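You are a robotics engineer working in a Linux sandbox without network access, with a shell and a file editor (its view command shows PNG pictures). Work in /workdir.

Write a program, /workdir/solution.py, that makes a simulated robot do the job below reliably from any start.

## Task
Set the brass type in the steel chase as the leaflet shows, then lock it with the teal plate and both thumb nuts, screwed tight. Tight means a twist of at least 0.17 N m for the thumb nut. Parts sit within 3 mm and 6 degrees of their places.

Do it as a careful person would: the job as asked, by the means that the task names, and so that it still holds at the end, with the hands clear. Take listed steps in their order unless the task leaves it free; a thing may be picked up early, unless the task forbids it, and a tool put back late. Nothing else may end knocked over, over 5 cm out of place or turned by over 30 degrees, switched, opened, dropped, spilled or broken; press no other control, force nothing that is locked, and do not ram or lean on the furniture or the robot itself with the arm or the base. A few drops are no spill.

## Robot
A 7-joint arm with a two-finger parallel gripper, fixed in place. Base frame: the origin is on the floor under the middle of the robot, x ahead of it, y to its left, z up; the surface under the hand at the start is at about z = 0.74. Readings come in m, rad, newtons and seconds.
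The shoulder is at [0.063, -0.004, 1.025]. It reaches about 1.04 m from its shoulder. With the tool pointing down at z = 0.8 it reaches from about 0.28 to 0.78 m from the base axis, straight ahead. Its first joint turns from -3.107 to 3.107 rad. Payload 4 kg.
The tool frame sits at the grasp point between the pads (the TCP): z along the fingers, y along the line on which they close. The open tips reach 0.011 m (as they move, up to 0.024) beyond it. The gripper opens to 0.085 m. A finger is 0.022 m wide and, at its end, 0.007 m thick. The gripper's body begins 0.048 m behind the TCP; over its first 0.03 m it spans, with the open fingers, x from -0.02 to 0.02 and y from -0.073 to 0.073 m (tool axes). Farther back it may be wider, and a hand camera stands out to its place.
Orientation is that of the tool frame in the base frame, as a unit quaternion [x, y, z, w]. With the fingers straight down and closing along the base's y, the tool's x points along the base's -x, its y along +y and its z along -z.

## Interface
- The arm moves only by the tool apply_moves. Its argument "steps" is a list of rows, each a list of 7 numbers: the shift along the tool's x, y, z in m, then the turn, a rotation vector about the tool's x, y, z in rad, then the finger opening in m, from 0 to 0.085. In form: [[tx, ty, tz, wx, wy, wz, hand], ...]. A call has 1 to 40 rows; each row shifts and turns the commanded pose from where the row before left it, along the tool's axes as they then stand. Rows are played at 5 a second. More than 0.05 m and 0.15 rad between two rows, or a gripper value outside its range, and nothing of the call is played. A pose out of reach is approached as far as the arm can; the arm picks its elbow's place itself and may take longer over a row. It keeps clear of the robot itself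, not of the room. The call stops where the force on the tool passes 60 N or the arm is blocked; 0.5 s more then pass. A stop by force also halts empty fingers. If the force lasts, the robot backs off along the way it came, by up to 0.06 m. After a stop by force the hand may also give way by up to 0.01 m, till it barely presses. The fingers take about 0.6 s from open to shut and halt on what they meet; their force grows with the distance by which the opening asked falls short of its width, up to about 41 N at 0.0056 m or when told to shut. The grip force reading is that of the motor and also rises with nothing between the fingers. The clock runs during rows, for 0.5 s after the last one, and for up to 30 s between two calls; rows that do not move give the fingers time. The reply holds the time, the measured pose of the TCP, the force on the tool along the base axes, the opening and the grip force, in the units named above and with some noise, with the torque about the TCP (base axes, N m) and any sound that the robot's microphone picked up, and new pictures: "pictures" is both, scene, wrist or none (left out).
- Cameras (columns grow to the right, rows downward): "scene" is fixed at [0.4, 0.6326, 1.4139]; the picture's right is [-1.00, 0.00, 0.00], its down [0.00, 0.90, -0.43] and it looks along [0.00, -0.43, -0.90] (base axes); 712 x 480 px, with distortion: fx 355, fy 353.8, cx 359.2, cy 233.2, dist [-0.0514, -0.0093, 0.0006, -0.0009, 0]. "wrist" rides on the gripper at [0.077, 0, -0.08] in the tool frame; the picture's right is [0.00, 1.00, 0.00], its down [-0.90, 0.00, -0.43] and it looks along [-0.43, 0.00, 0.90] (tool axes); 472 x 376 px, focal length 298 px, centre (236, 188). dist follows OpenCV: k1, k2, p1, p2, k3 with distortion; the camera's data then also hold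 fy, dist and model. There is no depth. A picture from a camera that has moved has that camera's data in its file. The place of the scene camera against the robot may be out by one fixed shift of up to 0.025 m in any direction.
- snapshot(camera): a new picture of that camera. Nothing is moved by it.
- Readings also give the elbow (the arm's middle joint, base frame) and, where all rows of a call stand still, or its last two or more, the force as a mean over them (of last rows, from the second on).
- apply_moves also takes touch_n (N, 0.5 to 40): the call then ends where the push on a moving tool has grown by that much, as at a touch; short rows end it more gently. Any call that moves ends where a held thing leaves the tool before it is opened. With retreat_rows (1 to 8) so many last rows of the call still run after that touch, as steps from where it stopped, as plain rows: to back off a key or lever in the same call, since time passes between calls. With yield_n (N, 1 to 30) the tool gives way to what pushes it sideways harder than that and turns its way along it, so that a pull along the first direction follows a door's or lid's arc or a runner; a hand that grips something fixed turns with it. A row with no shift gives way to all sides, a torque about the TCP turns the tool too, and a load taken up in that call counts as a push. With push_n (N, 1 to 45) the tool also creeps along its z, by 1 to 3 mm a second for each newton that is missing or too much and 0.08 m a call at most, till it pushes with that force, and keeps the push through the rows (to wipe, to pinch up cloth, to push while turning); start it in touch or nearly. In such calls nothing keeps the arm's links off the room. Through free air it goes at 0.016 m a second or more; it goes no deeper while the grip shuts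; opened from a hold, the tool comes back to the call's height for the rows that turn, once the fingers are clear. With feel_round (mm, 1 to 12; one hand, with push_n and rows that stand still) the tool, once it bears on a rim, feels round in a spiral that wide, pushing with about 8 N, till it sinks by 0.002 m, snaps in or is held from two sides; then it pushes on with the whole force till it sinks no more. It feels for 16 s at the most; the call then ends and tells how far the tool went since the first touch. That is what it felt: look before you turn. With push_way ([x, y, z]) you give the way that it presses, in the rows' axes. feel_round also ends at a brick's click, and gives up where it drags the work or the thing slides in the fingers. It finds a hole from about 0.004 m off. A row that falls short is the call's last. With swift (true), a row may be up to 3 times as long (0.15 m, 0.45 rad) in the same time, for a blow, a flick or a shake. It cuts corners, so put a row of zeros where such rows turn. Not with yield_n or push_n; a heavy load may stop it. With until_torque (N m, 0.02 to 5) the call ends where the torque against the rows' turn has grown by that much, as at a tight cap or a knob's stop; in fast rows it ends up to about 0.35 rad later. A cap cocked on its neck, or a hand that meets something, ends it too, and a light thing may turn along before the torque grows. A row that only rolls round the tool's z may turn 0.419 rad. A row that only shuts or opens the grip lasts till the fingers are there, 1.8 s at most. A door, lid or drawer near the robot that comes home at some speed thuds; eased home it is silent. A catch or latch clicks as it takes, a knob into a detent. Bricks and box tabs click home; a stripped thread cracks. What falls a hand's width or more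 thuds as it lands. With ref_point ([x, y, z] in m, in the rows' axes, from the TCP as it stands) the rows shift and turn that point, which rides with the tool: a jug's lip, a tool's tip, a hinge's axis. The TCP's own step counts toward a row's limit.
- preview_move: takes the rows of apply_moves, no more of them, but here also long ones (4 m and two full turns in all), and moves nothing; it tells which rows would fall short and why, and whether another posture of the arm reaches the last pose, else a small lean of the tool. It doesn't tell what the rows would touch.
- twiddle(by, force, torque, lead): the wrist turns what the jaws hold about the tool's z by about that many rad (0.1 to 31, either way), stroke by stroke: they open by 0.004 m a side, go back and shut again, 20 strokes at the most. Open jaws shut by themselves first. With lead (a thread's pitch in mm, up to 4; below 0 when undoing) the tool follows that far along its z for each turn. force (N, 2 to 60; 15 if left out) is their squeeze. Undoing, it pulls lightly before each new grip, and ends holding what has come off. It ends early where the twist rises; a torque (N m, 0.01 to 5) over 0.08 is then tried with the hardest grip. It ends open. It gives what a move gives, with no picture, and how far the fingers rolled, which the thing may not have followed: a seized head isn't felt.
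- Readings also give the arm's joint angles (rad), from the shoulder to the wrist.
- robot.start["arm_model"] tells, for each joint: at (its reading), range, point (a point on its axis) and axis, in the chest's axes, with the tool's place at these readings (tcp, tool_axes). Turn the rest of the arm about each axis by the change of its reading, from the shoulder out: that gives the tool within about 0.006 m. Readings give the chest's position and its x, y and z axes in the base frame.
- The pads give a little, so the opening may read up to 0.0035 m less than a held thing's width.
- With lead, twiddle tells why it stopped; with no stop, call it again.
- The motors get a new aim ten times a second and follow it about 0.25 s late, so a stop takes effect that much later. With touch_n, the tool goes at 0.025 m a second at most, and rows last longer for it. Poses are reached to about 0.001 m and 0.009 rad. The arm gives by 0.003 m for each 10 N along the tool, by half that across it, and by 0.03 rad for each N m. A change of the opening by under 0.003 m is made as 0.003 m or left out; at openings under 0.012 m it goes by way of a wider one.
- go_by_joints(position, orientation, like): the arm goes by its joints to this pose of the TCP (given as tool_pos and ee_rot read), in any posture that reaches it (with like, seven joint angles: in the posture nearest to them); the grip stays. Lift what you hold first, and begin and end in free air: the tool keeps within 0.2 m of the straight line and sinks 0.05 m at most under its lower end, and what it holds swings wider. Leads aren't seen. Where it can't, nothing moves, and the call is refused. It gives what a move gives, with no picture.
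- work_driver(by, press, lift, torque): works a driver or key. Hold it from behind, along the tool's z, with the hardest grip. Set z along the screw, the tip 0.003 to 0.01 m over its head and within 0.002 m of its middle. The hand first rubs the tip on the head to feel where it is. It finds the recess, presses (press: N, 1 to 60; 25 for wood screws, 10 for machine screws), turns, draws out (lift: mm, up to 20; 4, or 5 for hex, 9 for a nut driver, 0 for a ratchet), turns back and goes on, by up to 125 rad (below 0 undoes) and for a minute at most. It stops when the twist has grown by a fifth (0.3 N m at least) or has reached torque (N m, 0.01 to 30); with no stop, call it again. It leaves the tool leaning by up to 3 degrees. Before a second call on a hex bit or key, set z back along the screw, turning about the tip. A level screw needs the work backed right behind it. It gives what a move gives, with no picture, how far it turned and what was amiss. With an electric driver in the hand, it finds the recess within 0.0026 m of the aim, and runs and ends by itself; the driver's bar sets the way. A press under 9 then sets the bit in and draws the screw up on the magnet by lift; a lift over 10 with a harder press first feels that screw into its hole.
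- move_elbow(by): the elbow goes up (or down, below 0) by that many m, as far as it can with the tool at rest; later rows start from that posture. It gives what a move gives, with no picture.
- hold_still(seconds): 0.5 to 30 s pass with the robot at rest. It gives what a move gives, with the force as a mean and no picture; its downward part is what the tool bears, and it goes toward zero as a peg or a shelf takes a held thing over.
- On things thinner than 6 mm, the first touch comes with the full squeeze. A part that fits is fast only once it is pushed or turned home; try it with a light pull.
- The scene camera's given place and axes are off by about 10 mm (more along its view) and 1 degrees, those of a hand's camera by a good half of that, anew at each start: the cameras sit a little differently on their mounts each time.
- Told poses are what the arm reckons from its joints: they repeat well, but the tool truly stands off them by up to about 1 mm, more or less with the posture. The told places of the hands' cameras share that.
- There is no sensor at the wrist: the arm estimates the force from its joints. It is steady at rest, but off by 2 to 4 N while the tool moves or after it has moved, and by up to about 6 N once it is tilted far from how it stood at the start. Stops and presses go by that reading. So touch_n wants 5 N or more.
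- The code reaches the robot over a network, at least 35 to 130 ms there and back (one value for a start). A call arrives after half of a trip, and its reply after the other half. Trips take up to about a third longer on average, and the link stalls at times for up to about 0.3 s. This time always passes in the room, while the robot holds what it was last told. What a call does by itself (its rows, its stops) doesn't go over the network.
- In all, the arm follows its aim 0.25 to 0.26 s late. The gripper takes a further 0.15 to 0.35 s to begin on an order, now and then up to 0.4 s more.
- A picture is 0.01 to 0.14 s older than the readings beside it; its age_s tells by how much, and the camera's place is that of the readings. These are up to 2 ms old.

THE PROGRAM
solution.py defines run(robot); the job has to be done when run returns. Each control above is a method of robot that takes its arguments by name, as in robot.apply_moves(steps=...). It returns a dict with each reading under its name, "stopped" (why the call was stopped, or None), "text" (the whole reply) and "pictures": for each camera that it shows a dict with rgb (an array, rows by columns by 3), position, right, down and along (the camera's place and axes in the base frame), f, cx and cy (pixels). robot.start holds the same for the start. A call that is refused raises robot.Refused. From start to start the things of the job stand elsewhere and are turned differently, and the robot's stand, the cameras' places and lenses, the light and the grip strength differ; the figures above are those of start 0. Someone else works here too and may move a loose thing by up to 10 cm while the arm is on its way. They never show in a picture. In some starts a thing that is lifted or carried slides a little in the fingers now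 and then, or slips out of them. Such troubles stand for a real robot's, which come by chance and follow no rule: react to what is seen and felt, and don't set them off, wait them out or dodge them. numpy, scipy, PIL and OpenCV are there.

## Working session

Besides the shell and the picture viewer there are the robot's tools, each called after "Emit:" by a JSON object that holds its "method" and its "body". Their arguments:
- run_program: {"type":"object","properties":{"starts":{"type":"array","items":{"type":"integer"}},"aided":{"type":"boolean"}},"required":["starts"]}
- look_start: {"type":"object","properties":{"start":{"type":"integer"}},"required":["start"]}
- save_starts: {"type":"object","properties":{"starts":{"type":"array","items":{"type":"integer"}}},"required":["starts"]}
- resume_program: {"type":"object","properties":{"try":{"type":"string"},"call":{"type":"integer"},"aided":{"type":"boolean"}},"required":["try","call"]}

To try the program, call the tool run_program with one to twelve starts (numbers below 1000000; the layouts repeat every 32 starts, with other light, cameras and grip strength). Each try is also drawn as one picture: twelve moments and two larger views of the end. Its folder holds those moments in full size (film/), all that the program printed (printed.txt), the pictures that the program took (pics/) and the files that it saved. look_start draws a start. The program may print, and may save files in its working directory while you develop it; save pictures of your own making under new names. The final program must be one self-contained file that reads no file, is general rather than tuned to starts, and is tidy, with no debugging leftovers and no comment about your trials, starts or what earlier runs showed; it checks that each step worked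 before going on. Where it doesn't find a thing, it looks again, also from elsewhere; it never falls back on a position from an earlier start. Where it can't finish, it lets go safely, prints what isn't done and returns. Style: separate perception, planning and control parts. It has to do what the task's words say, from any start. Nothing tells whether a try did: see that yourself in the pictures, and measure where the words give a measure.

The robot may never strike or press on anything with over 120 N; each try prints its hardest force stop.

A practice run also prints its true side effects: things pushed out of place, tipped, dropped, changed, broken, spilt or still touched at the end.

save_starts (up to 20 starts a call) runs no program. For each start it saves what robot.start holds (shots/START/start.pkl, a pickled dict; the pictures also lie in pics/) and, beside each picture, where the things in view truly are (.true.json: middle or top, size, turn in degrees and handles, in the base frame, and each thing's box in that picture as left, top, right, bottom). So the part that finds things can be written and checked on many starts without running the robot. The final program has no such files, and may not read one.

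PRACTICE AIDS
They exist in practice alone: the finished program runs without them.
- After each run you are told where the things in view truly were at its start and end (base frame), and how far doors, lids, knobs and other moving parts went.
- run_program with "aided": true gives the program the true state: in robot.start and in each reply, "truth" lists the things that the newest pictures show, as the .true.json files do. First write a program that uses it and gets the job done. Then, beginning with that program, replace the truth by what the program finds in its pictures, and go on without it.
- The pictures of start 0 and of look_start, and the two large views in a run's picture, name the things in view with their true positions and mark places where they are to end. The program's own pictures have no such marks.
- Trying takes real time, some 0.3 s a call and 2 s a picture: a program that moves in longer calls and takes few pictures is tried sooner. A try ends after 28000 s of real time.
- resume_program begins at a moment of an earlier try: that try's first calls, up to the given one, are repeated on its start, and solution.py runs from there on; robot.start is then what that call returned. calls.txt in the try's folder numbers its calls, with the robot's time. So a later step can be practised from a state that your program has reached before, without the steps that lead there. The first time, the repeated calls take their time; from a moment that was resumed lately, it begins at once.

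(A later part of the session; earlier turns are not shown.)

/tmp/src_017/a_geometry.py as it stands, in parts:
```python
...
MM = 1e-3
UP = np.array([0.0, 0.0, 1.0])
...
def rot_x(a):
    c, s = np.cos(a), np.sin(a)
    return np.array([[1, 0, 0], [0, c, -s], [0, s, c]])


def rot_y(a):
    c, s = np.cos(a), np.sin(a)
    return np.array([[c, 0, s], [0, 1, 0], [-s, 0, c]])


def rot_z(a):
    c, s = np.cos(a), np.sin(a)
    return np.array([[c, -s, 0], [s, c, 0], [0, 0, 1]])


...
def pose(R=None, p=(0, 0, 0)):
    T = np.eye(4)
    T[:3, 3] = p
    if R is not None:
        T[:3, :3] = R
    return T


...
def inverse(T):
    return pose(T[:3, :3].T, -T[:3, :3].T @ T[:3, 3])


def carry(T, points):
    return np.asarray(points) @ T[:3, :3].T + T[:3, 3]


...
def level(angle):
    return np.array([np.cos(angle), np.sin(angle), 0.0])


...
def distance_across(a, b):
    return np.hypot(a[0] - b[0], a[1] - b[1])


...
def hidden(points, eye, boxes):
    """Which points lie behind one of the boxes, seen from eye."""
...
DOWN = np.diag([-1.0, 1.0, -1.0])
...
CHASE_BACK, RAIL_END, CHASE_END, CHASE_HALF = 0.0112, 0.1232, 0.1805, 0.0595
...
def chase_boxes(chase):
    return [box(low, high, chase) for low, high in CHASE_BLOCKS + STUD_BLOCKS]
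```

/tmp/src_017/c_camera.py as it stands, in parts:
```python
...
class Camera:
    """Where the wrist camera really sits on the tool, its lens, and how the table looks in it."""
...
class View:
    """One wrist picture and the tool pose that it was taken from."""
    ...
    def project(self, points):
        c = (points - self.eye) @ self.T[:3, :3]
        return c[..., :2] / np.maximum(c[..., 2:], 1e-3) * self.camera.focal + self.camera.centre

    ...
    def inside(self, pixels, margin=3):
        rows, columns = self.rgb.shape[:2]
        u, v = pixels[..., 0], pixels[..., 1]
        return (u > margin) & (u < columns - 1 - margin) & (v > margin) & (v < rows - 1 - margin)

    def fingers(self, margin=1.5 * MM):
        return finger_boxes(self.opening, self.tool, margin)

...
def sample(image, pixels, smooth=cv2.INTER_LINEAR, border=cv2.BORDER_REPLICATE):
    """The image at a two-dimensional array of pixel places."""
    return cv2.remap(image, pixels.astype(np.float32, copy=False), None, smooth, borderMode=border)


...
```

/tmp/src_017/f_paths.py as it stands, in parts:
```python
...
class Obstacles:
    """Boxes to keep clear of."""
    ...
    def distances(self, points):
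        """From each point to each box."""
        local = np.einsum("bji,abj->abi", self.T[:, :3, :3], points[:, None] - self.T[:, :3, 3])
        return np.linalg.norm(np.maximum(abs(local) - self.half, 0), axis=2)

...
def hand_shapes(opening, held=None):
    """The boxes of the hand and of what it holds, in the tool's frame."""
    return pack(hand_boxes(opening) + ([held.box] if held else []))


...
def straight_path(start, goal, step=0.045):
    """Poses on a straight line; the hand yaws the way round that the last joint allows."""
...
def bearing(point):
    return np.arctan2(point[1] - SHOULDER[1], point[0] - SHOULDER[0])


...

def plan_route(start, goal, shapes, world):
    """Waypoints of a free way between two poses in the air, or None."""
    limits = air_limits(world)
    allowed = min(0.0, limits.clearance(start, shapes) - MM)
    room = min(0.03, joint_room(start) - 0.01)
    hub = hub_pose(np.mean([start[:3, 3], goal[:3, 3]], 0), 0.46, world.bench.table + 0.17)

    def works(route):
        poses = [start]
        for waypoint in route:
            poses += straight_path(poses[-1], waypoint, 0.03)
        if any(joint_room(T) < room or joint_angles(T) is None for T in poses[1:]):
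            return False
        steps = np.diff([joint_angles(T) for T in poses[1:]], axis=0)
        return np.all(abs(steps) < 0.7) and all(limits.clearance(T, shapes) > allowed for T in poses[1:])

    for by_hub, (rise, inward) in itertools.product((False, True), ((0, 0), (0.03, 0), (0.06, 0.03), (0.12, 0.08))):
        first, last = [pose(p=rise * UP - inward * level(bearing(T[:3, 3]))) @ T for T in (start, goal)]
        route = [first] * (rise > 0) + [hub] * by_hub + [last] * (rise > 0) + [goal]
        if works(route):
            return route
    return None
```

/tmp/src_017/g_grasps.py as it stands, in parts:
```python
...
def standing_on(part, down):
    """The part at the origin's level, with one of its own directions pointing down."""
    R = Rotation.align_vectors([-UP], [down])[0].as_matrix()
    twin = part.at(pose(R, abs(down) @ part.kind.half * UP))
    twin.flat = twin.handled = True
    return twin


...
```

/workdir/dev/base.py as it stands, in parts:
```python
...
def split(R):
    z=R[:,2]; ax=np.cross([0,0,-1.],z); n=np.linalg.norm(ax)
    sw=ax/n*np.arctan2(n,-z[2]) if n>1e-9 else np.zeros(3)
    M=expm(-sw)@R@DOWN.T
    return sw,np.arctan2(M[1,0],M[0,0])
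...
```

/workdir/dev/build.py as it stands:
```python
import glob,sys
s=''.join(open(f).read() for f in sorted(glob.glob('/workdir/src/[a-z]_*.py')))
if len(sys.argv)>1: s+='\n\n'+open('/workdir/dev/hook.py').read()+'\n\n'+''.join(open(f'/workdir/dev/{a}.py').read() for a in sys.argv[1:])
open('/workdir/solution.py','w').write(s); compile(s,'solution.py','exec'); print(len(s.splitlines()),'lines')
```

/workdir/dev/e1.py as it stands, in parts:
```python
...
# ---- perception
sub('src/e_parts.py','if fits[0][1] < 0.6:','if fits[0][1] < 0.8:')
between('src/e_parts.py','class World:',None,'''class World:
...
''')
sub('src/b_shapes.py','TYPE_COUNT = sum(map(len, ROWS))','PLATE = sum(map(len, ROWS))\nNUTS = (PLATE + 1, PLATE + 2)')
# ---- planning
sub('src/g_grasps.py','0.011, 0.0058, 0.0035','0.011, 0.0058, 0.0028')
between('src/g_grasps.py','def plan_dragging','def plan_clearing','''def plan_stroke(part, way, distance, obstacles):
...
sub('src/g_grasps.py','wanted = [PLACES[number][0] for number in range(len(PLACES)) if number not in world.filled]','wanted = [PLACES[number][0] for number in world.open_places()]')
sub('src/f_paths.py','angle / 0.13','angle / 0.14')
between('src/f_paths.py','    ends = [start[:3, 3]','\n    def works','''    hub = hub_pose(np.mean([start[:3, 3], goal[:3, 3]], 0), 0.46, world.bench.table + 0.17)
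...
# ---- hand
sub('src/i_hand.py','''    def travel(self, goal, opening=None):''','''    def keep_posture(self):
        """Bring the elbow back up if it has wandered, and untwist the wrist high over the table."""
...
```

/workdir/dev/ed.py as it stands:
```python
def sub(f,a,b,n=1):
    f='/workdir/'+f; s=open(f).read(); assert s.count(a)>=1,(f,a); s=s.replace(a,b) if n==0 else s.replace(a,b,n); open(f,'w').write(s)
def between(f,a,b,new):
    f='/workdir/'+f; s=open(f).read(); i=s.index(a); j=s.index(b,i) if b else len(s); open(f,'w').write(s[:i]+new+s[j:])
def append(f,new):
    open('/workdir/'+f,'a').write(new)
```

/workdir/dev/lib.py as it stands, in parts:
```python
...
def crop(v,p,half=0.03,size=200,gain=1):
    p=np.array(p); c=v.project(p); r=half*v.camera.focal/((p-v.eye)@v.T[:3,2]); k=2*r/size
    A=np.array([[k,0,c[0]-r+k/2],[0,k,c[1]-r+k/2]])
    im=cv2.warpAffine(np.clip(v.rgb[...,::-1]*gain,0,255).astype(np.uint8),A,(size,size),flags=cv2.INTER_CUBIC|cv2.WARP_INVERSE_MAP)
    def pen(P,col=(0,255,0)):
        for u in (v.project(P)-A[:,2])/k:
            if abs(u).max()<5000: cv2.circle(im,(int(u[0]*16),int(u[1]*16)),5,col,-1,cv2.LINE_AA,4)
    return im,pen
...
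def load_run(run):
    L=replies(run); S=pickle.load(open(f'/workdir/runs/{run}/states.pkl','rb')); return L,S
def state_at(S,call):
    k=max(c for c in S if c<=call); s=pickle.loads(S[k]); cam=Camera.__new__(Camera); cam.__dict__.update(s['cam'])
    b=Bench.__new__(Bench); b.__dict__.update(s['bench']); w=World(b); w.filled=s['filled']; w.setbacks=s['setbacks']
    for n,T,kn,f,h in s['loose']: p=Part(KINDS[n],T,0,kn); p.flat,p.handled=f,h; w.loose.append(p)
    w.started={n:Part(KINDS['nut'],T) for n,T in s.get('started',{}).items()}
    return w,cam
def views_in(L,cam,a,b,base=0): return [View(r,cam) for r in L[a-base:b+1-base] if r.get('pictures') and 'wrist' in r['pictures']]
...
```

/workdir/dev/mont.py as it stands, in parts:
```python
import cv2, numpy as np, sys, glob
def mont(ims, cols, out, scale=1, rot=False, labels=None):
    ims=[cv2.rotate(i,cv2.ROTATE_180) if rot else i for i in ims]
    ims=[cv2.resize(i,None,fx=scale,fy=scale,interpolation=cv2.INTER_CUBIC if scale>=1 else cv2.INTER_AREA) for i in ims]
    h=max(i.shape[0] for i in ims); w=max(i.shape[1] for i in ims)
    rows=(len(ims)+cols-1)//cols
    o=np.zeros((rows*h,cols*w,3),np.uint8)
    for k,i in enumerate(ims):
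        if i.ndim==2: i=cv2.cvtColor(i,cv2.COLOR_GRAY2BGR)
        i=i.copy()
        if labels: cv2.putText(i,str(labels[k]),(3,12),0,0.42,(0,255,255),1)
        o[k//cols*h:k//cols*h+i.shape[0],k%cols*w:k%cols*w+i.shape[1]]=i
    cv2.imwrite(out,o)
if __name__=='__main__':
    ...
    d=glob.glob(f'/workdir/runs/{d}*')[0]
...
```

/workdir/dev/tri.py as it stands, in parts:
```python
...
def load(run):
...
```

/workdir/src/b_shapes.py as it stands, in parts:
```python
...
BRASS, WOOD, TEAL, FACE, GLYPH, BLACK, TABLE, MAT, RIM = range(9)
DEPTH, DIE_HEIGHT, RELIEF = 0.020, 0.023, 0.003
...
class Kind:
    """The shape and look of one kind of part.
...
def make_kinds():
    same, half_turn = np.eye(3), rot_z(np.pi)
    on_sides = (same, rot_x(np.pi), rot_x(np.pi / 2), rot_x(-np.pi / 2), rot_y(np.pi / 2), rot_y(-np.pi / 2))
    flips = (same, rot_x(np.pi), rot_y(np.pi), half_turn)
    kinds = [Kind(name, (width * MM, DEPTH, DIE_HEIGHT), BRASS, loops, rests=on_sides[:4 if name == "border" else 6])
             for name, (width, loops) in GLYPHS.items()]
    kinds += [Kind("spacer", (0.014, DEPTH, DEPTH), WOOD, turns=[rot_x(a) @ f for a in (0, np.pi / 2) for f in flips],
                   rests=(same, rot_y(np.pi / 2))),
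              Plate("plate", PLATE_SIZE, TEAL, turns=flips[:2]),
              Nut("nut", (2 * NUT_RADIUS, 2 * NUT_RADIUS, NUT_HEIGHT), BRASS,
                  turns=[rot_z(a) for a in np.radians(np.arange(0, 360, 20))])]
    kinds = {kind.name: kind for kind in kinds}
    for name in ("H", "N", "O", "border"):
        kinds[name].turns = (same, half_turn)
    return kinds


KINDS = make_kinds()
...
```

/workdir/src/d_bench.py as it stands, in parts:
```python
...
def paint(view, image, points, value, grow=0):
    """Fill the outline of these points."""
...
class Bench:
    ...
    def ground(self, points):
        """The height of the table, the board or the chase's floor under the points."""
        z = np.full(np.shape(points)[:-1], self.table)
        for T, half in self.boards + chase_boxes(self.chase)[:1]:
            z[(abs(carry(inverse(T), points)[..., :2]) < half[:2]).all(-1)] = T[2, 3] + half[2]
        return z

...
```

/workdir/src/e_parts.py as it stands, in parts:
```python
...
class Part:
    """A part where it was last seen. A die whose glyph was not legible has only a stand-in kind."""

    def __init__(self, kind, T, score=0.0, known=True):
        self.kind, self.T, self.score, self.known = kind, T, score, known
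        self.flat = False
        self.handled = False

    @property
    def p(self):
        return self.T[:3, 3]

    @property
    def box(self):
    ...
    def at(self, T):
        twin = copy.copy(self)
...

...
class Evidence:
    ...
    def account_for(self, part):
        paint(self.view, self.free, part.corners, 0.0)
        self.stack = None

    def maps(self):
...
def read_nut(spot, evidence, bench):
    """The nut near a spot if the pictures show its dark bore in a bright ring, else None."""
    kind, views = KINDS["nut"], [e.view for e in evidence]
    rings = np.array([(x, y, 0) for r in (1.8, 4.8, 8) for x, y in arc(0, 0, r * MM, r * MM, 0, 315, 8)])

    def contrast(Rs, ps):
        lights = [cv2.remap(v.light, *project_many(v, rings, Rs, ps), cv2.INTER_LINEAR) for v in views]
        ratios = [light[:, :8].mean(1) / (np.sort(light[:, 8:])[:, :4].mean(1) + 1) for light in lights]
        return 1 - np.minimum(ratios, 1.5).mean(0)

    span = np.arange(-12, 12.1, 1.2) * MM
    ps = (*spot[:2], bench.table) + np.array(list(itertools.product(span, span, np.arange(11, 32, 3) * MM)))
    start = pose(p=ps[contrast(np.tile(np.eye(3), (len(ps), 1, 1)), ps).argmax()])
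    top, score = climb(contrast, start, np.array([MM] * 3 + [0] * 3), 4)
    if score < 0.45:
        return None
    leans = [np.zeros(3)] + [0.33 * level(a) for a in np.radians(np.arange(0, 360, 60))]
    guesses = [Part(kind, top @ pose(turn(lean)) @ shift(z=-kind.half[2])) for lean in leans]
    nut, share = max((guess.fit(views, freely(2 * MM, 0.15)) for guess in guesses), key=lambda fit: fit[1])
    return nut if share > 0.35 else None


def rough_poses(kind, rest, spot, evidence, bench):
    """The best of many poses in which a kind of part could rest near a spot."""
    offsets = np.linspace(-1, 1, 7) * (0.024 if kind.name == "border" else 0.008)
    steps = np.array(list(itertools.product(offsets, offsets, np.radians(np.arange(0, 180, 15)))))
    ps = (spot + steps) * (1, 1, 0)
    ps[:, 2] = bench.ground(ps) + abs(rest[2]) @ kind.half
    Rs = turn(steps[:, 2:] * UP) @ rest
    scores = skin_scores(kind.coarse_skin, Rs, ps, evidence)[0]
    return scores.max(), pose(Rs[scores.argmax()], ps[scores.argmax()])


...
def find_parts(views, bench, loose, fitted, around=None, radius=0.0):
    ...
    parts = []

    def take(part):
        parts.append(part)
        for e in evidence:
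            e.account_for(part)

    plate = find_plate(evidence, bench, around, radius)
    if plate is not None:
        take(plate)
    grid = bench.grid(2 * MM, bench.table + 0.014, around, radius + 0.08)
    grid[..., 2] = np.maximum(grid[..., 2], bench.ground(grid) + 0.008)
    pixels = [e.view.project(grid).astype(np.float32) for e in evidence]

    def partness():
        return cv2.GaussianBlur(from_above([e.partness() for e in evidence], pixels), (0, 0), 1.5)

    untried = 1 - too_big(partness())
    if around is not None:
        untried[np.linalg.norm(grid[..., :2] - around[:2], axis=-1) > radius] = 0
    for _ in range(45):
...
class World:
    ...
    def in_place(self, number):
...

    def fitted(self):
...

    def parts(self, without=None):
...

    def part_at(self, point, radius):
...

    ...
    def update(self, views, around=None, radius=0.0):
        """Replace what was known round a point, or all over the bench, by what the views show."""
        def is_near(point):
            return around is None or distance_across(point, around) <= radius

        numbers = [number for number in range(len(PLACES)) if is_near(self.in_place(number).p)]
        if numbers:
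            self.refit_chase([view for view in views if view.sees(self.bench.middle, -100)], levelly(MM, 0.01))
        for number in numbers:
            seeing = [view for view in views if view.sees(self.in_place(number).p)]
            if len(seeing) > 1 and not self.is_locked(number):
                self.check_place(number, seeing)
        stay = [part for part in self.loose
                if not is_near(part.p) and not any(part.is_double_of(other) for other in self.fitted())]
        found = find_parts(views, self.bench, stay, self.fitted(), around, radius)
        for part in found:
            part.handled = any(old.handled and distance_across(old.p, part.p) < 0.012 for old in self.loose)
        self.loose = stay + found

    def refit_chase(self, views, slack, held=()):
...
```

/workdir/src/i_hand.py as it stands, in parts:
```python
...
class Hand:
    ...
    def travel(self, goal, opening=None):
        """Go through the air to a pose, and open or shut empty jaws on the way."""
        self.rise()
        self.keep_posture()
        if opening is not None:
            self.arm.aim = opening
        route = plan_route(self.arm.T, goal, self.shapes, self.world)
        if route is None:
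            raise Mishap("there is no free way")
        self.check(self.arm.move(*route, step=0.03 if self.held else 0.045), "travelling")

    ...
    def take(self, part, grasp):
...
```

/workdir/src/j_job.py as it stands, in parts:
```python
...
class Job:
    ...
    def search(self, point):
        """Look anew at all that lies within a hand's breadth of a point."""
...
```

View /tmp/o.png

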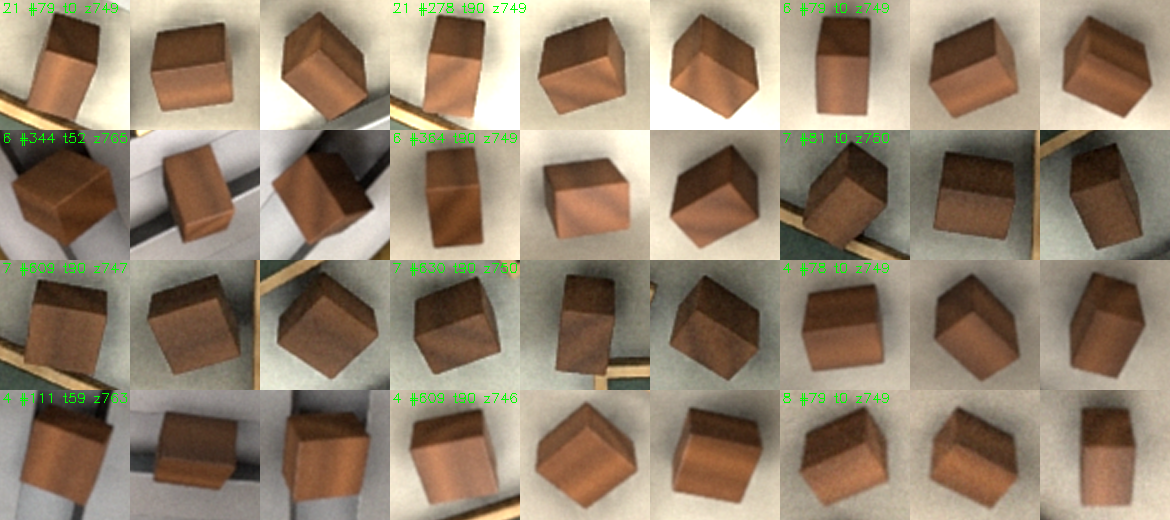

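```bash
cd /workdir/dev; cat > t53.py <<'E'
from lib import *
import re
D=[]
for r in sorted(glob.glob('/workdir/runs/01[57]_*')):
    run=os.path.basename(r); L,S=load_run(run)
    for line in open(r+'/dev.txt'):
        m=re.match(r'#(\d+) +examine .*-> spacer@\[\s*(-?\d+)\s+(-?\d+)\s+(-?\d+)\]',line)
        if not m: continue
        b=int(m[1]); P=np.array(m.groups()[1:],float)*MM; a=b
        while L[a-1]['tag'] in('examine','raise_elbow') and a-1 not in S: a-=1
        T=[t for t in L[b].get('truth') or [] if distance_across(np.array(t['centre']),P)<.012]
        w,cam=state_at(S,b-1); V=views_in(L,cam,a,b); w.update(V,P,.02); p=w.part_at(P,.01)
        if p is None or p.kind.name!='spacer': print('lost',run,b); continue
        D.append((run,b,T[0] if T else None,p.T,[{k:(x.astype(np.uint8) if k=='rgb' else x) for k,x in v.__dict__.items() if k in('rgb','T','eye','tool','opening')} for v in V],cam.__dict__,[q.box for q in w.parts(p)]+chase_boxes(w.chase)))
pickle.dump(D,open('/workdir/dev/grain.pkl','wb')); print(len(D))
E
python3 t53.py
cat > t54.py <<'E'
from lib import *
D=pickle.load(open('/workdir/dev/grain.pkl','rb'))
def grain(part, views, covers, axis):
    """How strongly the sides of a block show streaks that run along one of its axes."""
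    steps, total, weight = np.linspace(-0.8, 0.8, 14), 0.0, 1e-9
    for view, normal, sign in itertools.product(views, {0, 1, 2} - {axis}, (-1, 1)):
        local = np.zeros((14, 14, 3))
        local[..., axis], local[..., 3 - axis - normal], local[..., normal] = steps, steps[:, None], sign
        points = carry(part.T, local * part.kind.half)
        facing = sign * part.T[:3, normal] @ (view.eye - part.p) / np.linalg.norm(view.eye - part.p)
        if facing > 0.4 and not hidden(points.reshape(-1, 3), view.eye, covers + view.fingers()).any():
            light = np.log(sample(cv2.GaussianBlur(view.rgb[..., 0]+view.rgb[..., 1], (0, 0), 1), view.project(points)) + 8)
            halves = [half - np.polyval(np.polyfit(steps, half, 1), steps) for half in (light[:, :7].mean(1), light[:, 7:].mean(1))]
            total, weight = total + facing * np.mean(halves[0] * halves[1]), weight + facing
    return total / weight
for run,b,t,T,Vd,c,covers in D:
    cam=Camera.__new__(Camera); cam.__dict__.update(c); V=[]
    for d in Vd: v=View.__new__(View); v.__dict__.update(d); v.camera=cam; v.rgb=v.rgb.astype(np.float32); V.append(v)
    p=Part(KINDS['spacer'],T)
    if abs(T[2,1])>abs(T[2,2]): p.T=T@pose(rot_x(np.pi/2))
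    g=[grain(p,V,covers,k)*1e4 for k in (1,2)]
    print(f"{run[2]}{run[9:]}#{b} t{t and t['tilt']} zz{abs(p.T[2,2]):.1f} {g[0]:.1f}/{g[1]:.1f}",end=' | ')
E
python3 t54.py
```

```text
75
50#83 t0 zz1.0 31.8/0.5 | 50#293 t0 zz1.0 37.1/-3.4 | 50#315 t0 zz1.0 25.7/-0.8 | 50#531 t0 zz1.0 32.5/-0.7 | 51#83 t0 zz1.0 31.5/13.6 | 51#110 t0 zz1.0 24.3/87.2 | 51#373 t0 zz1.0 30.5/97.2 | 51#399 t0 zz1.0 33.4/0.4 | 51#609 t90 zz1.0 -0.1/28.4 | 59#84 t0 zz1.0 25.5/-1.1 | 59#301 t0 zz1.0 31.3/2.4 | 59#326 t0 zz1.0 36.1/-8.2 | 59#348 t0 zz1.0 27.2/-11.8 | 59#586 t0 zz1.0 37.8/-1.1 | 710#79 t0 zz1.0 29.6/-6.3 | 710#311 t0 zz1.0 16.3/-5.9 | 710#338 t0 zz1.0 37.5/1.4 | 710#573 t0 zz1.0 43.2/-1.4 | 712#80 t0 zz1.0 25.2/-0.9 | 712#274 t0 zz1.0 45.5/-10.1 | 712#300 t0 zz1.0 33.3/-3.8 | 712#508 t0 zz1.0 40.6/-4.3 | 713#78 t0 zz1.0 29.0/-4.5 | 713#338 t0 zz1.0 22.0/-1.7 | 713#362 t0 zz1.0 33.0/-15.9 | 713#551 t0 zz1.0 38.1/-3.7 | 72#80 t0 zz1.0 33.1/14.5 | 72#398 t0 zz1.0 26.1/-7.8 | 72#424 t0 zz1.0 38.6/4.3 | 72#632 t0 zz1.0 29.8/-1.5 | 721#79 t0 zz1.0 28.2/3.9 | 721#251 t0 zz1.0 24.3/-6.8 | 721#278 t90 zz1.0 2.5/33.5 | 721#446 t0 zz1.0 39.2/-0.2 | 73#79 t0 zz1.0 24.1/-0.4 | 73#246 t0 zz1.0 30.3/1.3 | 73#271 t0 zz1.0 34.3/-1.9 | 73#482 t0 zz1.0 43.0/-12.9 | 730#98 t0 zz1.0 27.1/-1.4 | 730#263 t0 zz1.0 41.3/-1.1 | 730#289 t0 zz1.0 34.1/-2.1 | 730#307 t0 zz1.0 28.1/-2.8 | 730#513 t90 zz0.0 52.7/0.3 | 730#532 t0 zz1.0 40.4/-5.5 | 74#78 t0 zz1.0 22.0/1.0 | 74#111 t59 zz0.5 32.2/-10.7 | 74#128 t0 zz1.0 33.0/-1.0 | 74#368 t0 zz1.0 46.1/-2.7 | 74#393 t0 zz1.0 17.7/-0.5 | 74#426 t0 zz1.0 17.0/-1.9 | 74#609 t90 zz0.0 7.2/27.4 | 74#629 t0 zz1.0 32.9/-1.3 | 75#77 t0 zz1.0 32.9/-5.7 | 75#109 t0 zz1.0 31.9/-3.7 | 75#125 t0 zz1.0 31.6/-4.9 | 75#155 t0 zz1.0 33.8/3.5 | 76#79 t0 zz1.0 31.2/-0.5 | 76#104 t0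 zz1.0 26.9/0.1 | 76#284 t0 zz1.0 50.5/-3.4 | 76#308 t0 zz1.0 25.3/-1.2 | 76#344 t52 zz0.8 4.4/25.6 | 76#364 t90 zz1.0 15.0/43.8 | 77#81 t0 zz1.0 31.2/2.2 | 77#374 t0 zz1.0 33.1/-1.0 | 77#399 t0 zz1.0 35.5/-7.8 | 77#544 t0 zz1.0 24.5/2.7 | 77#577 t0 zz1.0 20.3/-0.1 | 77#609 t90 zz0.0 54.2/55.0 | 77#630 t90 zz1.0 9.5/31.3 | 78#79 t0 zz1.0 32.3/-4.7 | 78#229 t0 zz1.0 31.8/-0.6 | 78#257 t0 zz1.0 42.7/-1.0 | 78#292 t0 zz1.0 20.1/-0.5 | 78#366 t0 zz1.0 22.7/10.3 | 78#514 t0 zz1.0 32.4/-3.2 | 
```

```bash
cd /workdir/dev; python3 - <<'E'
s=open('t54.py').read()
s=s.replace("steps, total, weight = np.linspace(-0.8, 0.8, 14), 0.0, 1e-9","steps, strengths = np.linspace(-0.8, 0.8, 14), []")
s=s.replace("total, weight = total + facing * np.mean(halves[0] * halves[1]), weight + facing","strengths.append(np.mean(halves[0] * halves[1]))")
s=s.replace("return total / weight","return np.median(strengths or [0.0])")
s=s.replace("""    print(f"{run[2]}""","""    if g[0]<g[1]+15 or t and t['tilt']: print(f"{run[2]}""")
open('t54.py','w').write(s)
E
python3 t54.py
```

```text
51#110 t0 zz1.0 25.9/93.9 | 51#609 t90 zz1.0 -14.0/27.5 | 721#278 t90 zz1.0 -0.1/28.7 | 730#513 t90 zz0.0 54.6/0.2 | 74#111 t59 zz0.5 31.7/-4.0 | 74#609 t90 zz0.0 0.0/24.0 | 76#344 t52 zz0.8 1.1/28.9 | 76#364 t90 zz1.0 -2.0/34.4 | 77#609 t90 zz0.0 31.3/0.0 | 77#630 t90 zz1.0 -1.6/27.2 | 78#366 t0 zz1.0 25.4/11.0 | 
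```

```bash
cd /workdir/dev; python3 - <<'E'
from ed import *
f='src/e_parts.py'
sub('src/b_shapes.py','''Kind("spacer", (0.014, DEPTH, DEPTH), WOOD, turns=[rot_x(a) @ f for a in (0, np.pi / 2) for f in flips],
                   rests=(same, rot_y(np.pi / 2))),''','''Kind("spacer", (0.014, DEPTH, DEPTH), WOOD, turns=flips, rests=(same, rot_y(np.pi / 2))),''')
sub(f,'''def rough_poses(''','''def streaks(part, views, covers):
    """How strongly the sides of a block show streaks that run along its y."""
    steps, strengths = np.linspace(-0.8, 0.8, 14), []
    for view, axis, sign in itertools.product(views, (0, 2), (-1, 1)):
        local = np.zeros((14, 14, 3))
        local[..., 1], local[..., 2 - axis], local[..., axis] = steps, steps[:, None], sign
        points, to_eye = carry(part.T, local * part.kind.half), view.eye - part.p
        pixels = view.project(points)
        if (sign * part.T[:3, axis] @ to_eye > 0.4 * np.linalg.norm(to_eye) and view.inside(pixels).all()
                and not hidden(points.reshape(-1, 3), view.eye, covers + view.fingers()).any()):
            light = np.log(sample(cv2.GaussianBlur(view.rgb[..., :2].sum(-1), (0, 0), 1), pixels) + 8)
            near, far = [profile - np.polyval(np.polyfit(steps, profile, 1), steps)
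                         for profile in (light[:, :7].mean(1), light[:, 7:].mean(1))]
            strengths.append(np.mean(near * far))
    return np.median(strengths or [0.0])


def by_grain(spacer, views, covers):
    """The pose of a spacer, whose section is square: the more upright one, unless the grain says otherwise."""
    twins = (spacer, spacer.at(spacer.T @ pose(rot_x(np.pi / 2))))
    upright, rolled = sorted(twins, key=lambda twin: -abs(twin.T[2, 2]))
    is_rolled = streaks(rolled, views, covers) > 0.0015 and streaks(upright, views, covers) < 0.0012
    return rolled.T if is_rolled else upright.T


def rough_poses(''')
sub(f,'''    """A part where it was last seen. A die whose glyph was not legible has only a stand-in kind."""
''','''    """A part where it was last seen. A die whose glyph was not legible has only a stand-in kind.

    flat tells that it rests on one of its faces, handled how often the robot has stood it down.
    """
''')
sub(f,"        self.handled = False\n","        self.handled = 0\n")
sub(f,'''        for part in found:
            part.handled = any(old.handled and distance_across(old.p, part.p) < 0.012 for old in self.loose)
        self.loose = stay + found
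''','''        before, self.loose = self.loose, stay + found
        for part in found:
            part.handled = max((old.handled for old in before if distance_across(old.p, part.p) < 0.012), default=0)
            if part.kind.name == "spacer":
                covers = [other.box for other in self.parts(part)] + chase_boxes(self.chase)
                part.T = by_grain(part, views if part.handled < 3 else [], covers)
''')
sub('src/g_grasps.py',"    twin.flat = twin.handled = True\n","    twin.flat, twin.handled = True, part.handled + 1\n")
E
for r in ../runs/01[57]_*; do echo -n "$(basename $r): "; awk '/MISHAP.*(slipped|slid)/{m=$0; sub(/ +MISHAP the/,"",m); sub(/ (slipped|has).*/,"",m); s=($0~/slid/)?"~":""; getline; printf "%s%s", m, s; w=1} w&&/examine/{x=$0; sub(/.*-> /,"",x); sub(/ d .*/,"",x); printf " %s; ", x; w=0}' $r/dev.txt; echo; done | sed 's/  */ /g'; cat x_nut.py | head -40
```

```text
015_start0: 
015_start1: #90 spacer spacer@[574 -36 749] t0f; #690 border border@[ 678 -115 757] t0f; #742 plate plate@[661 -30 753] t5; 
015_start9: #335 spacer~ spacer@[606 148 755] t0f; #721 plate plate@[588 121 758] t7; #811 nut nut@[ 619 -431 745] t0f; #1025 nut~ nut@[ 535 -248 751] t0f; #1047 nut nut@[ 547 -233 751] t0f; #1103 nut nut@[ 610 -145 745] t0f; #1154 nut nut@[ 581 -193 751] t0f; #1344 nut nut@[ 556 -233 751] t0f; 
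017_start10: #435 O O@[570 459 758] t0f; #484 Y None; 
017_start12: 
017_start13: #132 K K?@[708 307 749] t90f; #466 Y Y@[655 254 758] t0f; #582 border~ None; #611 border~ None; 
017_start2: 
017_start21: 
017_start3: 
017_start30: 
017_start4: #87 spacer None; #276 T~ None; #304 T None; #403 spacer None; #801 nut None; 
017_start5: #86 spacer None; #133 spacer None; 
017_start6: #87 spacer spacer@[ 441 -114 749] t0f; #138 K None; #318 spacer None; 
017_start7: #258 H H@[619 256 750] t90f; #304 H~ None; #553 spacer None; #586 spacer None; #810 plate None; #840 plate plate@[ 515 -116 751] t0f; #896 nut nut@[ 658 -262 746] t0f; 
017_start8: #266 spacer None; #443 leaf leaf@[512 315 757] t0f; #468 leaf None; 
def probe(job,n,torque):
    hand,arm,w=job.hand,job.arm,job.world
    hand.reach_round(w.in_place(n)); arm.move(hand.over_stud(w.in_place(n).p,0)); arm.grip(0.0,5)
    def tz(): 
        arm.note(arm.robot.hold_still(seconds=.6)); return arm.reply['wrist_torque'][2]
    y0=lean_and_yaw(arm.T[:3,:3])[1]; out=[tz()]
    for k in range(torque):
        arm.play([(0,0,0,0,0,.012)],rest=2); snd=arm.reply.get('sound'); t=tz(); out.append('%.3f:%.2f%s'%(wrap(lean_and_yaw(arm.T[:3,:3])[1]-y0),t,snd or ''))
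    dv('probe',n,*out); arm.grip(NUT_OPENING); hand.rise()
def x(robot):
    job=restore(robot,'/workdir/runs/015_start0',644); hand,arm,w=job.hand,job.arm,job.world
    job.work(); job.finish(); save_log()
    probe(job,18,12)
    nut=w.in_place(19); w.filled.discard(19); hand.unscrew(nut); dv('unscrewed',arm.T[:3,3]*1000); job.empty_hand(); job.work(); save_log()
    hand.reach_round(w.in_place(18))
    for t in (.35,.5,.7,1.0,1.5):
        r=arm.twiddle(2.0,1.0,t); dv('strip',t,r,arm.reply.get('sound'),arm.reply['text'][-200:])
    hand.rise()
run=guarded(x)
```

```bash
cd /workdir/dev; cat > slips.py <<'E'
from lib import *
import re
for r in sorted(sum((glob.glob('/workdir/runs/'+p) for p in sys.argv[1:]),[])):
    run=os.path.basename(r); S=pickle.load(open(r+'/states.pkl','rb')); w,_=state_at(S,min(S)); out=[]; want=None; took=None
    for line in open(r+'/dev.txt'):
        n=int(line.split()[0][1:])
        if ' took ' in line: took=n
        m=re.search(r'MISHAP the (\S+) (slipped|has slid)',line)
        if m: want=m[1]; tag=f"#{n}{'~' if 'slid' in m[2] else ''}"
        m=re.search(r'examine .*-> (\S+)@\[\s*(-?\d+)\s+(-?\d+)\s+(-?\d+)\] (\S+)',line)
        if m and want:
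            p=carry(inverse(w.chase),np.array(m.groups()[1:4],float)*MM)*1000
            out.append(f"{tag} {want}>{m[1]} {m[5]} "+(f"CH{p.round().astype(int)}" if -15<p[0]<200 and abs(p[1])<70 else '')); want=None
    print(run,'; '.join(out))
E
python3 slips.py '01[57]_*'; grep -n "CHASE_\|STUD\|RAIL\|ROW_PITCH" ../src/a_geometry.py | head -20
```

```text
015_start0 
015_start1 #90 spacer>spacer t0f ; #690 border>border t0f ; #742 plate>plate t5 CH[183   0   2]
015_start9 #335~ spacer>spacer t0f ; #721 plate>plate t7 ; #811 nut>nut t0f ; #1025~ nut>nut t0f ; #1047 nut>nut t0f ; #1103 nut>nut t0f CH[199  -2  -6]; #1154 nut>nut t0f ; #1344 nut>nut t0f 
017_start10 #435 O>O t0f ; #484 Y>Y t0f 
017_start12 
017_start13 #132 K>K? t90f ; #466 Y>Y t0f ; #582~ border>border t0f ; #611~ border>border t0f 
017_start2 
017_start21 
017_start3 
017_start30 
017_start4 #87 spacer>spacer t60 CH[58  0 12]; #276~ T>T t0f ; #304 T>T t0f ; #403 spacer>spacer t0f ; #801 nut>nut t0f 
017_start5 #86 spacer>spacer t0f CH[143  52  10]; #133 spacer>spacer t0f CH[176  -8  10]
017_start6 #87 spacer>spacer t0f ; #138 K>K t0f ; #318 spacer>spacer t37 CH[61  0 14]
017_start7 #258 H>H t90f ; #304~ H>H t0f ; #553 spacer>spacer t0f ; #586 spacer>spacer t90f ; #810 plate>plate t0f ; #840 plate>plate t0f ; #896 nut>nut t0f 
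017_start8 #266 spacer>spacer t0f ; #443 leaf>leaf t0f ; #468 leaf>leaf t0f 
231:CHASE_BACK, RAIL_END, CHASE_END, CHASE_HALF = 0.0112, 0.1232, 0.1805, 0.0595
232:ROW_PITCH, CHANNEL, RAIL_HEIGHT, CHASE_BASE = 0.03775, 0.0215, 0.008, 0.012
233:CHASE_MIDDLE = ((CHASE_END - CHASE_BACK) / 2, 0, 0)
234:STUD_X, STUD_Y, STUD_RADIUS, STUD_HEIGHT = 0.1627, 0.03715, 0.003, 0.018
239:    ys = [-CHASE_HALF] + [k * ROW_PITCH + s * CHANNEL / 2 for k in (-1, 0, 1) for s in (-1, 1)] + [CHASE_HALF]
240:    top = [(-CHASE_BACK, ys[0])]
243:        top += [(RAIL_END, ys[i]), (RAIL_END, ys[i + 1])]
244:    top += [(-CHASE_BACK, ys[-1])]
245:    apron = [(RAIL_END, ys[0]), (CHASE_END, ys[0]), (CHASE_END, ys[-1]), (RAIL_END, ys[-1])]
246:    lines = loop_lines(top, RAIL_HEIGHT) + loop_lines(top, -0.4 * MM)[2:-1] + loop_lines(apron, -0.7 * MM)[1:]
247:    boxes = [((-CHASE_BACK, ys[0], -CHASE_BASE), (CHASE_END, ys[-1], 0)),
248:             ((-CHASE_BACK, ys[0], -MM), (0, ys[-1], RAIL_HEIGHT))]
249:    boxes += [((-MM, ys[i], -MM), (RAIL_END, ys[i + 1], RAIL_HEIGHT)) for i in range(0, 8, 2)]
253:CHASE_LINES, CHASE_BLOCKS = chase_shape()
254:STUD_BLOCKS = [((STUD_X - STUD_RADIUS, y - STUD_RADIUS, 0), (STUD_X + STUD_RADIUS, y + STUD_RADIUS, STUD_HEIGHT))
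255:               for y in (STUD_Y, -STUD_Y)]
256:CHASE_EDGES = along_lines(CHASE_LINES, 3 * MM)
260:    return [box(low, high, chase) for low, high in CHASE_BLOCKS + STUD_BLOCKS]
```

```bash
cd /workdir/dev; cat > t55.py <<'E'
from lib import *
import re
D=[]; ims=[]
for r in sorted(glob.glob('/workdir/runs/01[57]_*')):
    run=os.path.basename(r); L,S=load_run(run)
    for line in open(r+'/dev.txt'):
        m=re.match(r'#(\d+) +examine .*-> nut@\[\s*(-?\d+)\s+(-?\d+)\s+(-?\d+)\]',line)
        if not m: continue
        b=int(m[1]); P=np.array(m.groups()[1:],float)*MM; a=b
        while L[a-1]['tag'] in('examine','raise_elbow') and a-1 not in S: a-=1
        w,cam=state_at(S,b-1); V=views_in(L,cam,a,b)
        im=crop(V[0],P,.018,110,1.2)[0]; cv2.putText(im,f"{len(D)} {run[2]}{run[9:]}#{b}",(2,10),0,.36,(0,255,0)); ims.append(im)
        D.append((run,a,b,P,[{k:(x.astype(np.uint8) if k=='rgb' else x) for k,x in v.__dict__.items() if k not in('camera','light')} for v in V],cam.__dict__,w.bench.__dict__,[(p.kind.name,p.T) for p in w.parts() if distance_across(p.p,P)>.012]))
pickle.dump(D,open('/workdir/dev/nuts.pkl','wb')); ims+=[ims[0]*0]*(-len(ims)%10)
cv2.imwrite('/tmp/o.png',np.vstack([np.hstack(ims[i:i+10]) for i in range(0,len(ims),10)]))
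E
python3 t55.py
```

```text
(no output)
```

View /tmp/o.png

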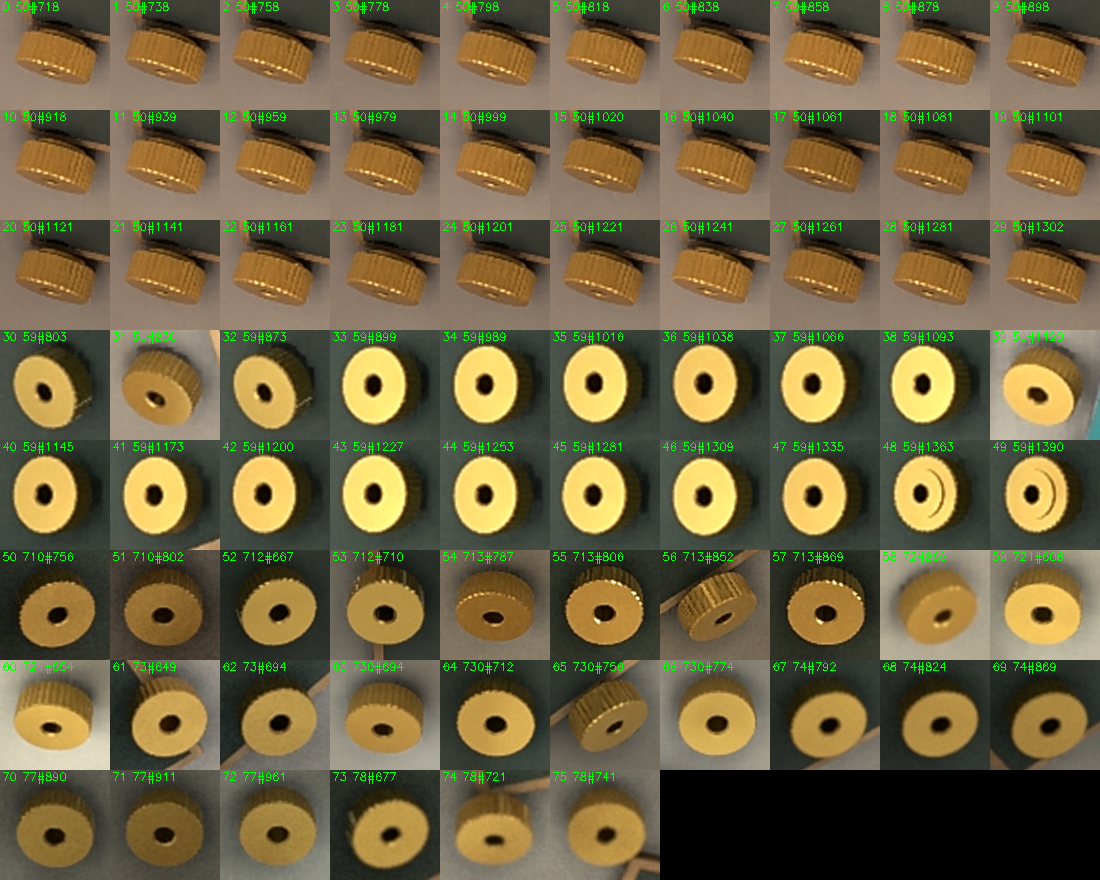

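```bash
cd /workdir/dev; python3 - <<'E'
from ed import *
f='src/f_paths.py'
sub(f,'''def plan_route(start, goal, shapes, world):
    """Waypoints of a free way between two poses in the air, or None."""
''','''def plan_detour(start, goal, world):
    """Waypoints that take a part round the work in the chase rather than over it."""
    work = Obstacles([(part.T, part.kind.half + UP) for part in world.fitted()])
    x, y, _ = carry(inverse(world.chase), goal[:3, 3])
    back, end, side = -0.05, CHASE_END + 0.03, CHASE_HALF + 0.035
    posts = [(back, -side), (back, side), (end, -side), (end, side), (x + 0.02, -side), (end, y)]
    posts = carry(world.chase, np.c_[posts, np.zeros(len(posts))])

    def legs(way):
        corners = np.array([start[:3, 3], *way, goal[:3, 3]])
        return corners, np.linalg.norm(np.diff(corners[:, :2], axis=0), axis=1)

    def cost(way):
        corners, lengths = legs(way)
        points = np.linspace(corners[:-1], corners[1:], 20).reshape(-1, 3)
        nearness = np.maximum(0.035 - work.distances(points).min(1), 0).reshape(20, -1).mean(0)
        return lengths @ (1 + 400 * nearness) + 0.02 * len(way)

    way = min((way for count in range(4) for way in itertools.permutations(posts, count)), key=cost)
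    line, lengths = straight_path(start, goal, 0.01), legs(way)[1]
    poses = [line[int(share * (len(line) - 1))] for share in np.cumsum(lengths) / (lengths.sum() + 1e-9)]
    return [pose(T[:3, :3], (*post[:2], max(start[2, 3], goal[2, 3]))) for T, post in zip(poses, way)]


def plan_route(start, goal, shapes, world, carrying):
    """Waypoints of a free way between two poses in the air, or None."""
''')
sub(f,'''    for by_hub, (rise, inward) in itertools.product((False, True), ((0, 0), (0.03, 0), (0.06, 0.03), (0.12, 0.08))):
        first, last = [pose(p=rise * UP - inward * level(bearing(T[:3, 3]))) @ T for T in (start, goal)]
        route = [first] * (rise > 0) + [hub] * by_hub + [last] * (rise > 0) + [goal]
''','''    ways = [plan_detour(start, goal, world)] if carrying and world.filled else []
    for way, (rise, inward) in itertools.product(ways + [[], [hub]], ((0, 0), (0.03, 0), (0.06, 0.03), (0.12, 0.08))):
        raised = [pose(p=rise * UP - inward * level(bearing(T[:3, 3]))) @ T for T in (start, *way, goal)]
        route = (raised if rise else way) + [goal]
''')
sub('src/i_hand.py',"plan_route(self.arm.T, goal, self.shapes, self.world)","plan_route(self.arm.T, goal, self.shapes, self.world, self.held is not None)")
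f='src/e_parts.py'
sub(f,'''        paint(self.view, self.free, part.corners, 0.0)
        self.stack = None
''','''        """Blank a part out. What lies on the plate stays, as its colour tells it from that."""
        rest = np.ones_like(self.free)
        paint(self.view, rest, part.corners, 0.0)
        if part.kind.material == TEAL:
            rest[self.view.agreement[[BRASS, WOOD, FACE]].max(0) > 0.5] = 1
        self.free *= rest
        self.stack = None
''')
sub(f,'''    if plate is not None:
        take(plate)
''','''    if plate is not None:
        take(plate)
    bench = copy.copy(bench)
    bench.boards = bench.boards + [part.box for part in loose + fitted + parts if part.kind.name == "plate"]
''')
sub(f,"    ps = (*spot[:2], bench.table) + np.array(list(itertools.product(span, span, np.arange(11, 32, 3) * MM)))\n",
"    heights = np.arange(0.011, bench.ground(spot[None])[0] - bench.table + 0.028, 3 * MM)\n    ps = (*spot[:2], bench.table) + np.array(list(itertools.product(span, span, heights)))\n")
f='src/d_bench.py'
sub(f,'''            z[(abs(carry(inverse(T), points)[..., :2]) < half[:2]).all(-1)] = T[2, 3] + half[2]
''','''            over = (abs(carry(inverse(T), points)[..., :2]) < half[:2]).all(-1)
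            z[over] = np.maximum(z[over], T[2, 3] + half[2])
''')
E
grep -n "plan_route" *.py | head; cat > t56.py <<'E'
from lib import *
import matplotlib; matplotlib.use('Agg'); import matplotlib.pyplot as plt
L,S=load_run('017_start21'); fig,ax=plt.subplots(2,3,figsize=(12,6)); t0=time.process_time()
for a,n in zip(ax.flat,(3,9,15,17,18,19)):
    w,_=state_at(S,min(S)); w.filled=set(range(n))
    for p in w.fitted(): c=p.corners[[0,2,6,4,0]]; a.plot(c[:,1],c[:,0],'k',lw=.5)
    goal=pose(rot_z(np.pi/2)@DOWN,w.in_place(n).p*(1,1,0)+(0,0,.82))
    for d in ((0,.3),(.15,.25),(-.12,.2),(.13,0),(.13,-.2),(-.1,-.3),(-.12,0),(.12,.08)):
        st=pose(rot_z(2.5)@DOWN,(*(w.bench.middle[:2]+d),.82)); R=[st]+plan_route(st,goal,hand_shapes(.02),w,True); P=np.array([T[:3,3] for T in R]); a.plot(P[:,1],P[:,0],'.-')
    a.set_aspect(1); a.invert_xaxis()
print(time.process_time()-t0); plt.tight_layout(); plt.savefig('/tmp/o.png',dpi=80)
E
python3 t56.py
```

```text
e1.py:169:sub('src/f_paths.py','def plan_route(','''def hub_pose(point, reach, z):
e1.py:175:def plan_route(''')Traceback (most recent call last):
  File "/workdir/dev/t56.py", line 2, in <module>
    import matplotlib; matplotlib.use('Agg'); import matplotlib.pyplot as plt
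    ^^^^^^^^^^^^^^^^^
ModuleNotFoundError: No module named 'matplotlib'
```

```bash
cd /workdir/dev; cat > t56.py <<'E'
from lib import *
L,S=load_run('017_start21'); t0=time.process_time(); ims=[]
for n in (3,9,15,17,18,19):
    w,_=state_at(S,min(S)); w.filled=set(range(n)); im=np.full((220,380,3),255,np.uint8)
    px=lambda P:np.int32(np.c_[190-(P[:,1]-w.bench.middle[1])*600,110-(P[:,0]-w.bench.middle[0])*600])
    for p in w.fitted(): cv2.polylines(im,[px(p.corners[[0,2,6,4]])],True,(0,0,0))
    goal=pose(rot_z(np.pi/2)@DOWN,w.in_place(n).p*(1,1,0)+(0,0,.82))
    for d in ((0,.3),(.15,.25),(-.12,.2),(.13,0),(.13,-.2),(-.1,-.3),(-.12,0),(.12,.08)):
        st=pose(rot_z(2.5)@DOWN,(*(w.bench.middle[:2]+d),.82)); R=[st]+plan_route(st,goal,hand_shapes(.02),w,True); cv2.polylines(im,[px(np.array([T[:3,3] for T in R]))],False,(0,0,255))
    ims.append(im)
print(time.process_time()-t0); cv2.imwrite('/tmp/o.png',np.vstack([np.hstack(ims[:3]),np.hstack(ims[3:])]))
E
python3 t56.py
```

```text
3.049598015
```

View /tmp/o.png

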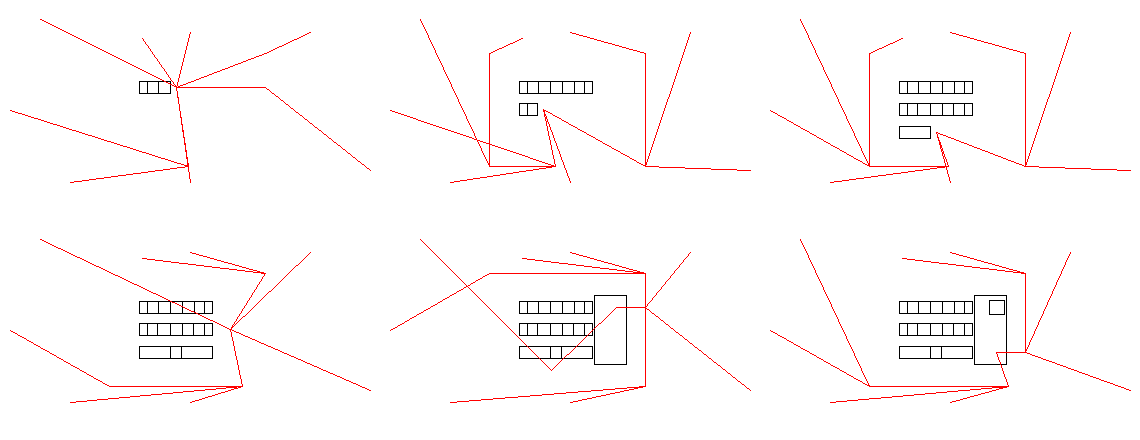

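```bash
cd /workdir/dev; python3 - <<'E'
from ed import *
f='src/f_paths.py'
sub(f,'''def plan_detour(start, goal, world):
    """Waypoints that take a part round the work in the chase rather than over it."""''','''def plan_detours(start, goal, world):
    """The best few sets of waypoints that take a part round the work in the chase rather than over it."""''')
between(f,"    way = min((way for count","\n\ndef plan_route",'''    def waypoints(way):
        lengths = legs(way)[1]
        poses = [line[int(share * (len(line) - 1))] for share in np.cumsum(lengths) / (lengths.sum() + 1e-9)]
        return [pose(T[:3, :3], (*post[:2], max(start[2, 3], goal[2, 3]))) for T, post in zip(poses, way)]

    line = straight_path(start, goal, 0.01)
    ways = sorted((way for count in range(4) for way in itertools.permutations(posts, count)), key=cost)
    return [waypoints(way) for way in ways[:12]]
''')
sub(f,"ways = [plan_detour(start, goal, world)] if","ways = plan_detours(start, goal, world) if")
E
sed -n '/^def plan_detours/,/^def plan_route/p' ../src/f_paths.py | tail -14; python3 t56.py; python3 build.py x_job; python3 mock3.py 009_start0 2>&1 | tail -5
```

```text
        nearness = np.maximum(0.035 - work.distances(points).min(1), 0).reshape(20, -1).mean(0)
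        return lengths @ (1 + 400 * nearness) + 0.02 * len(way)

    def waypoints(way):
        lengths = legs(way)[1]
        poses = [line[int(share * (len(line) - 1))] for share in np.cumsum(lengths) / (lengths.sum() + 1e-9)]
        return [pose(T[:3, :3], (*post[:2], max(start[2, 3], goal[2, 3]))) for T, post in zip(poses, way)]

    line = straight_path(start, goal, 0.01)
    ways = sorted((way for count in range(4) for way in itertools.permutations(posts, count)), key=cost)
    return [waypoints(way) for way in ways[:12]]


def plan_route(start, goal, shapes, world, carrying):
3.2626424300000005
2732 lines
20 69
The type is set and locked.
done 694
```

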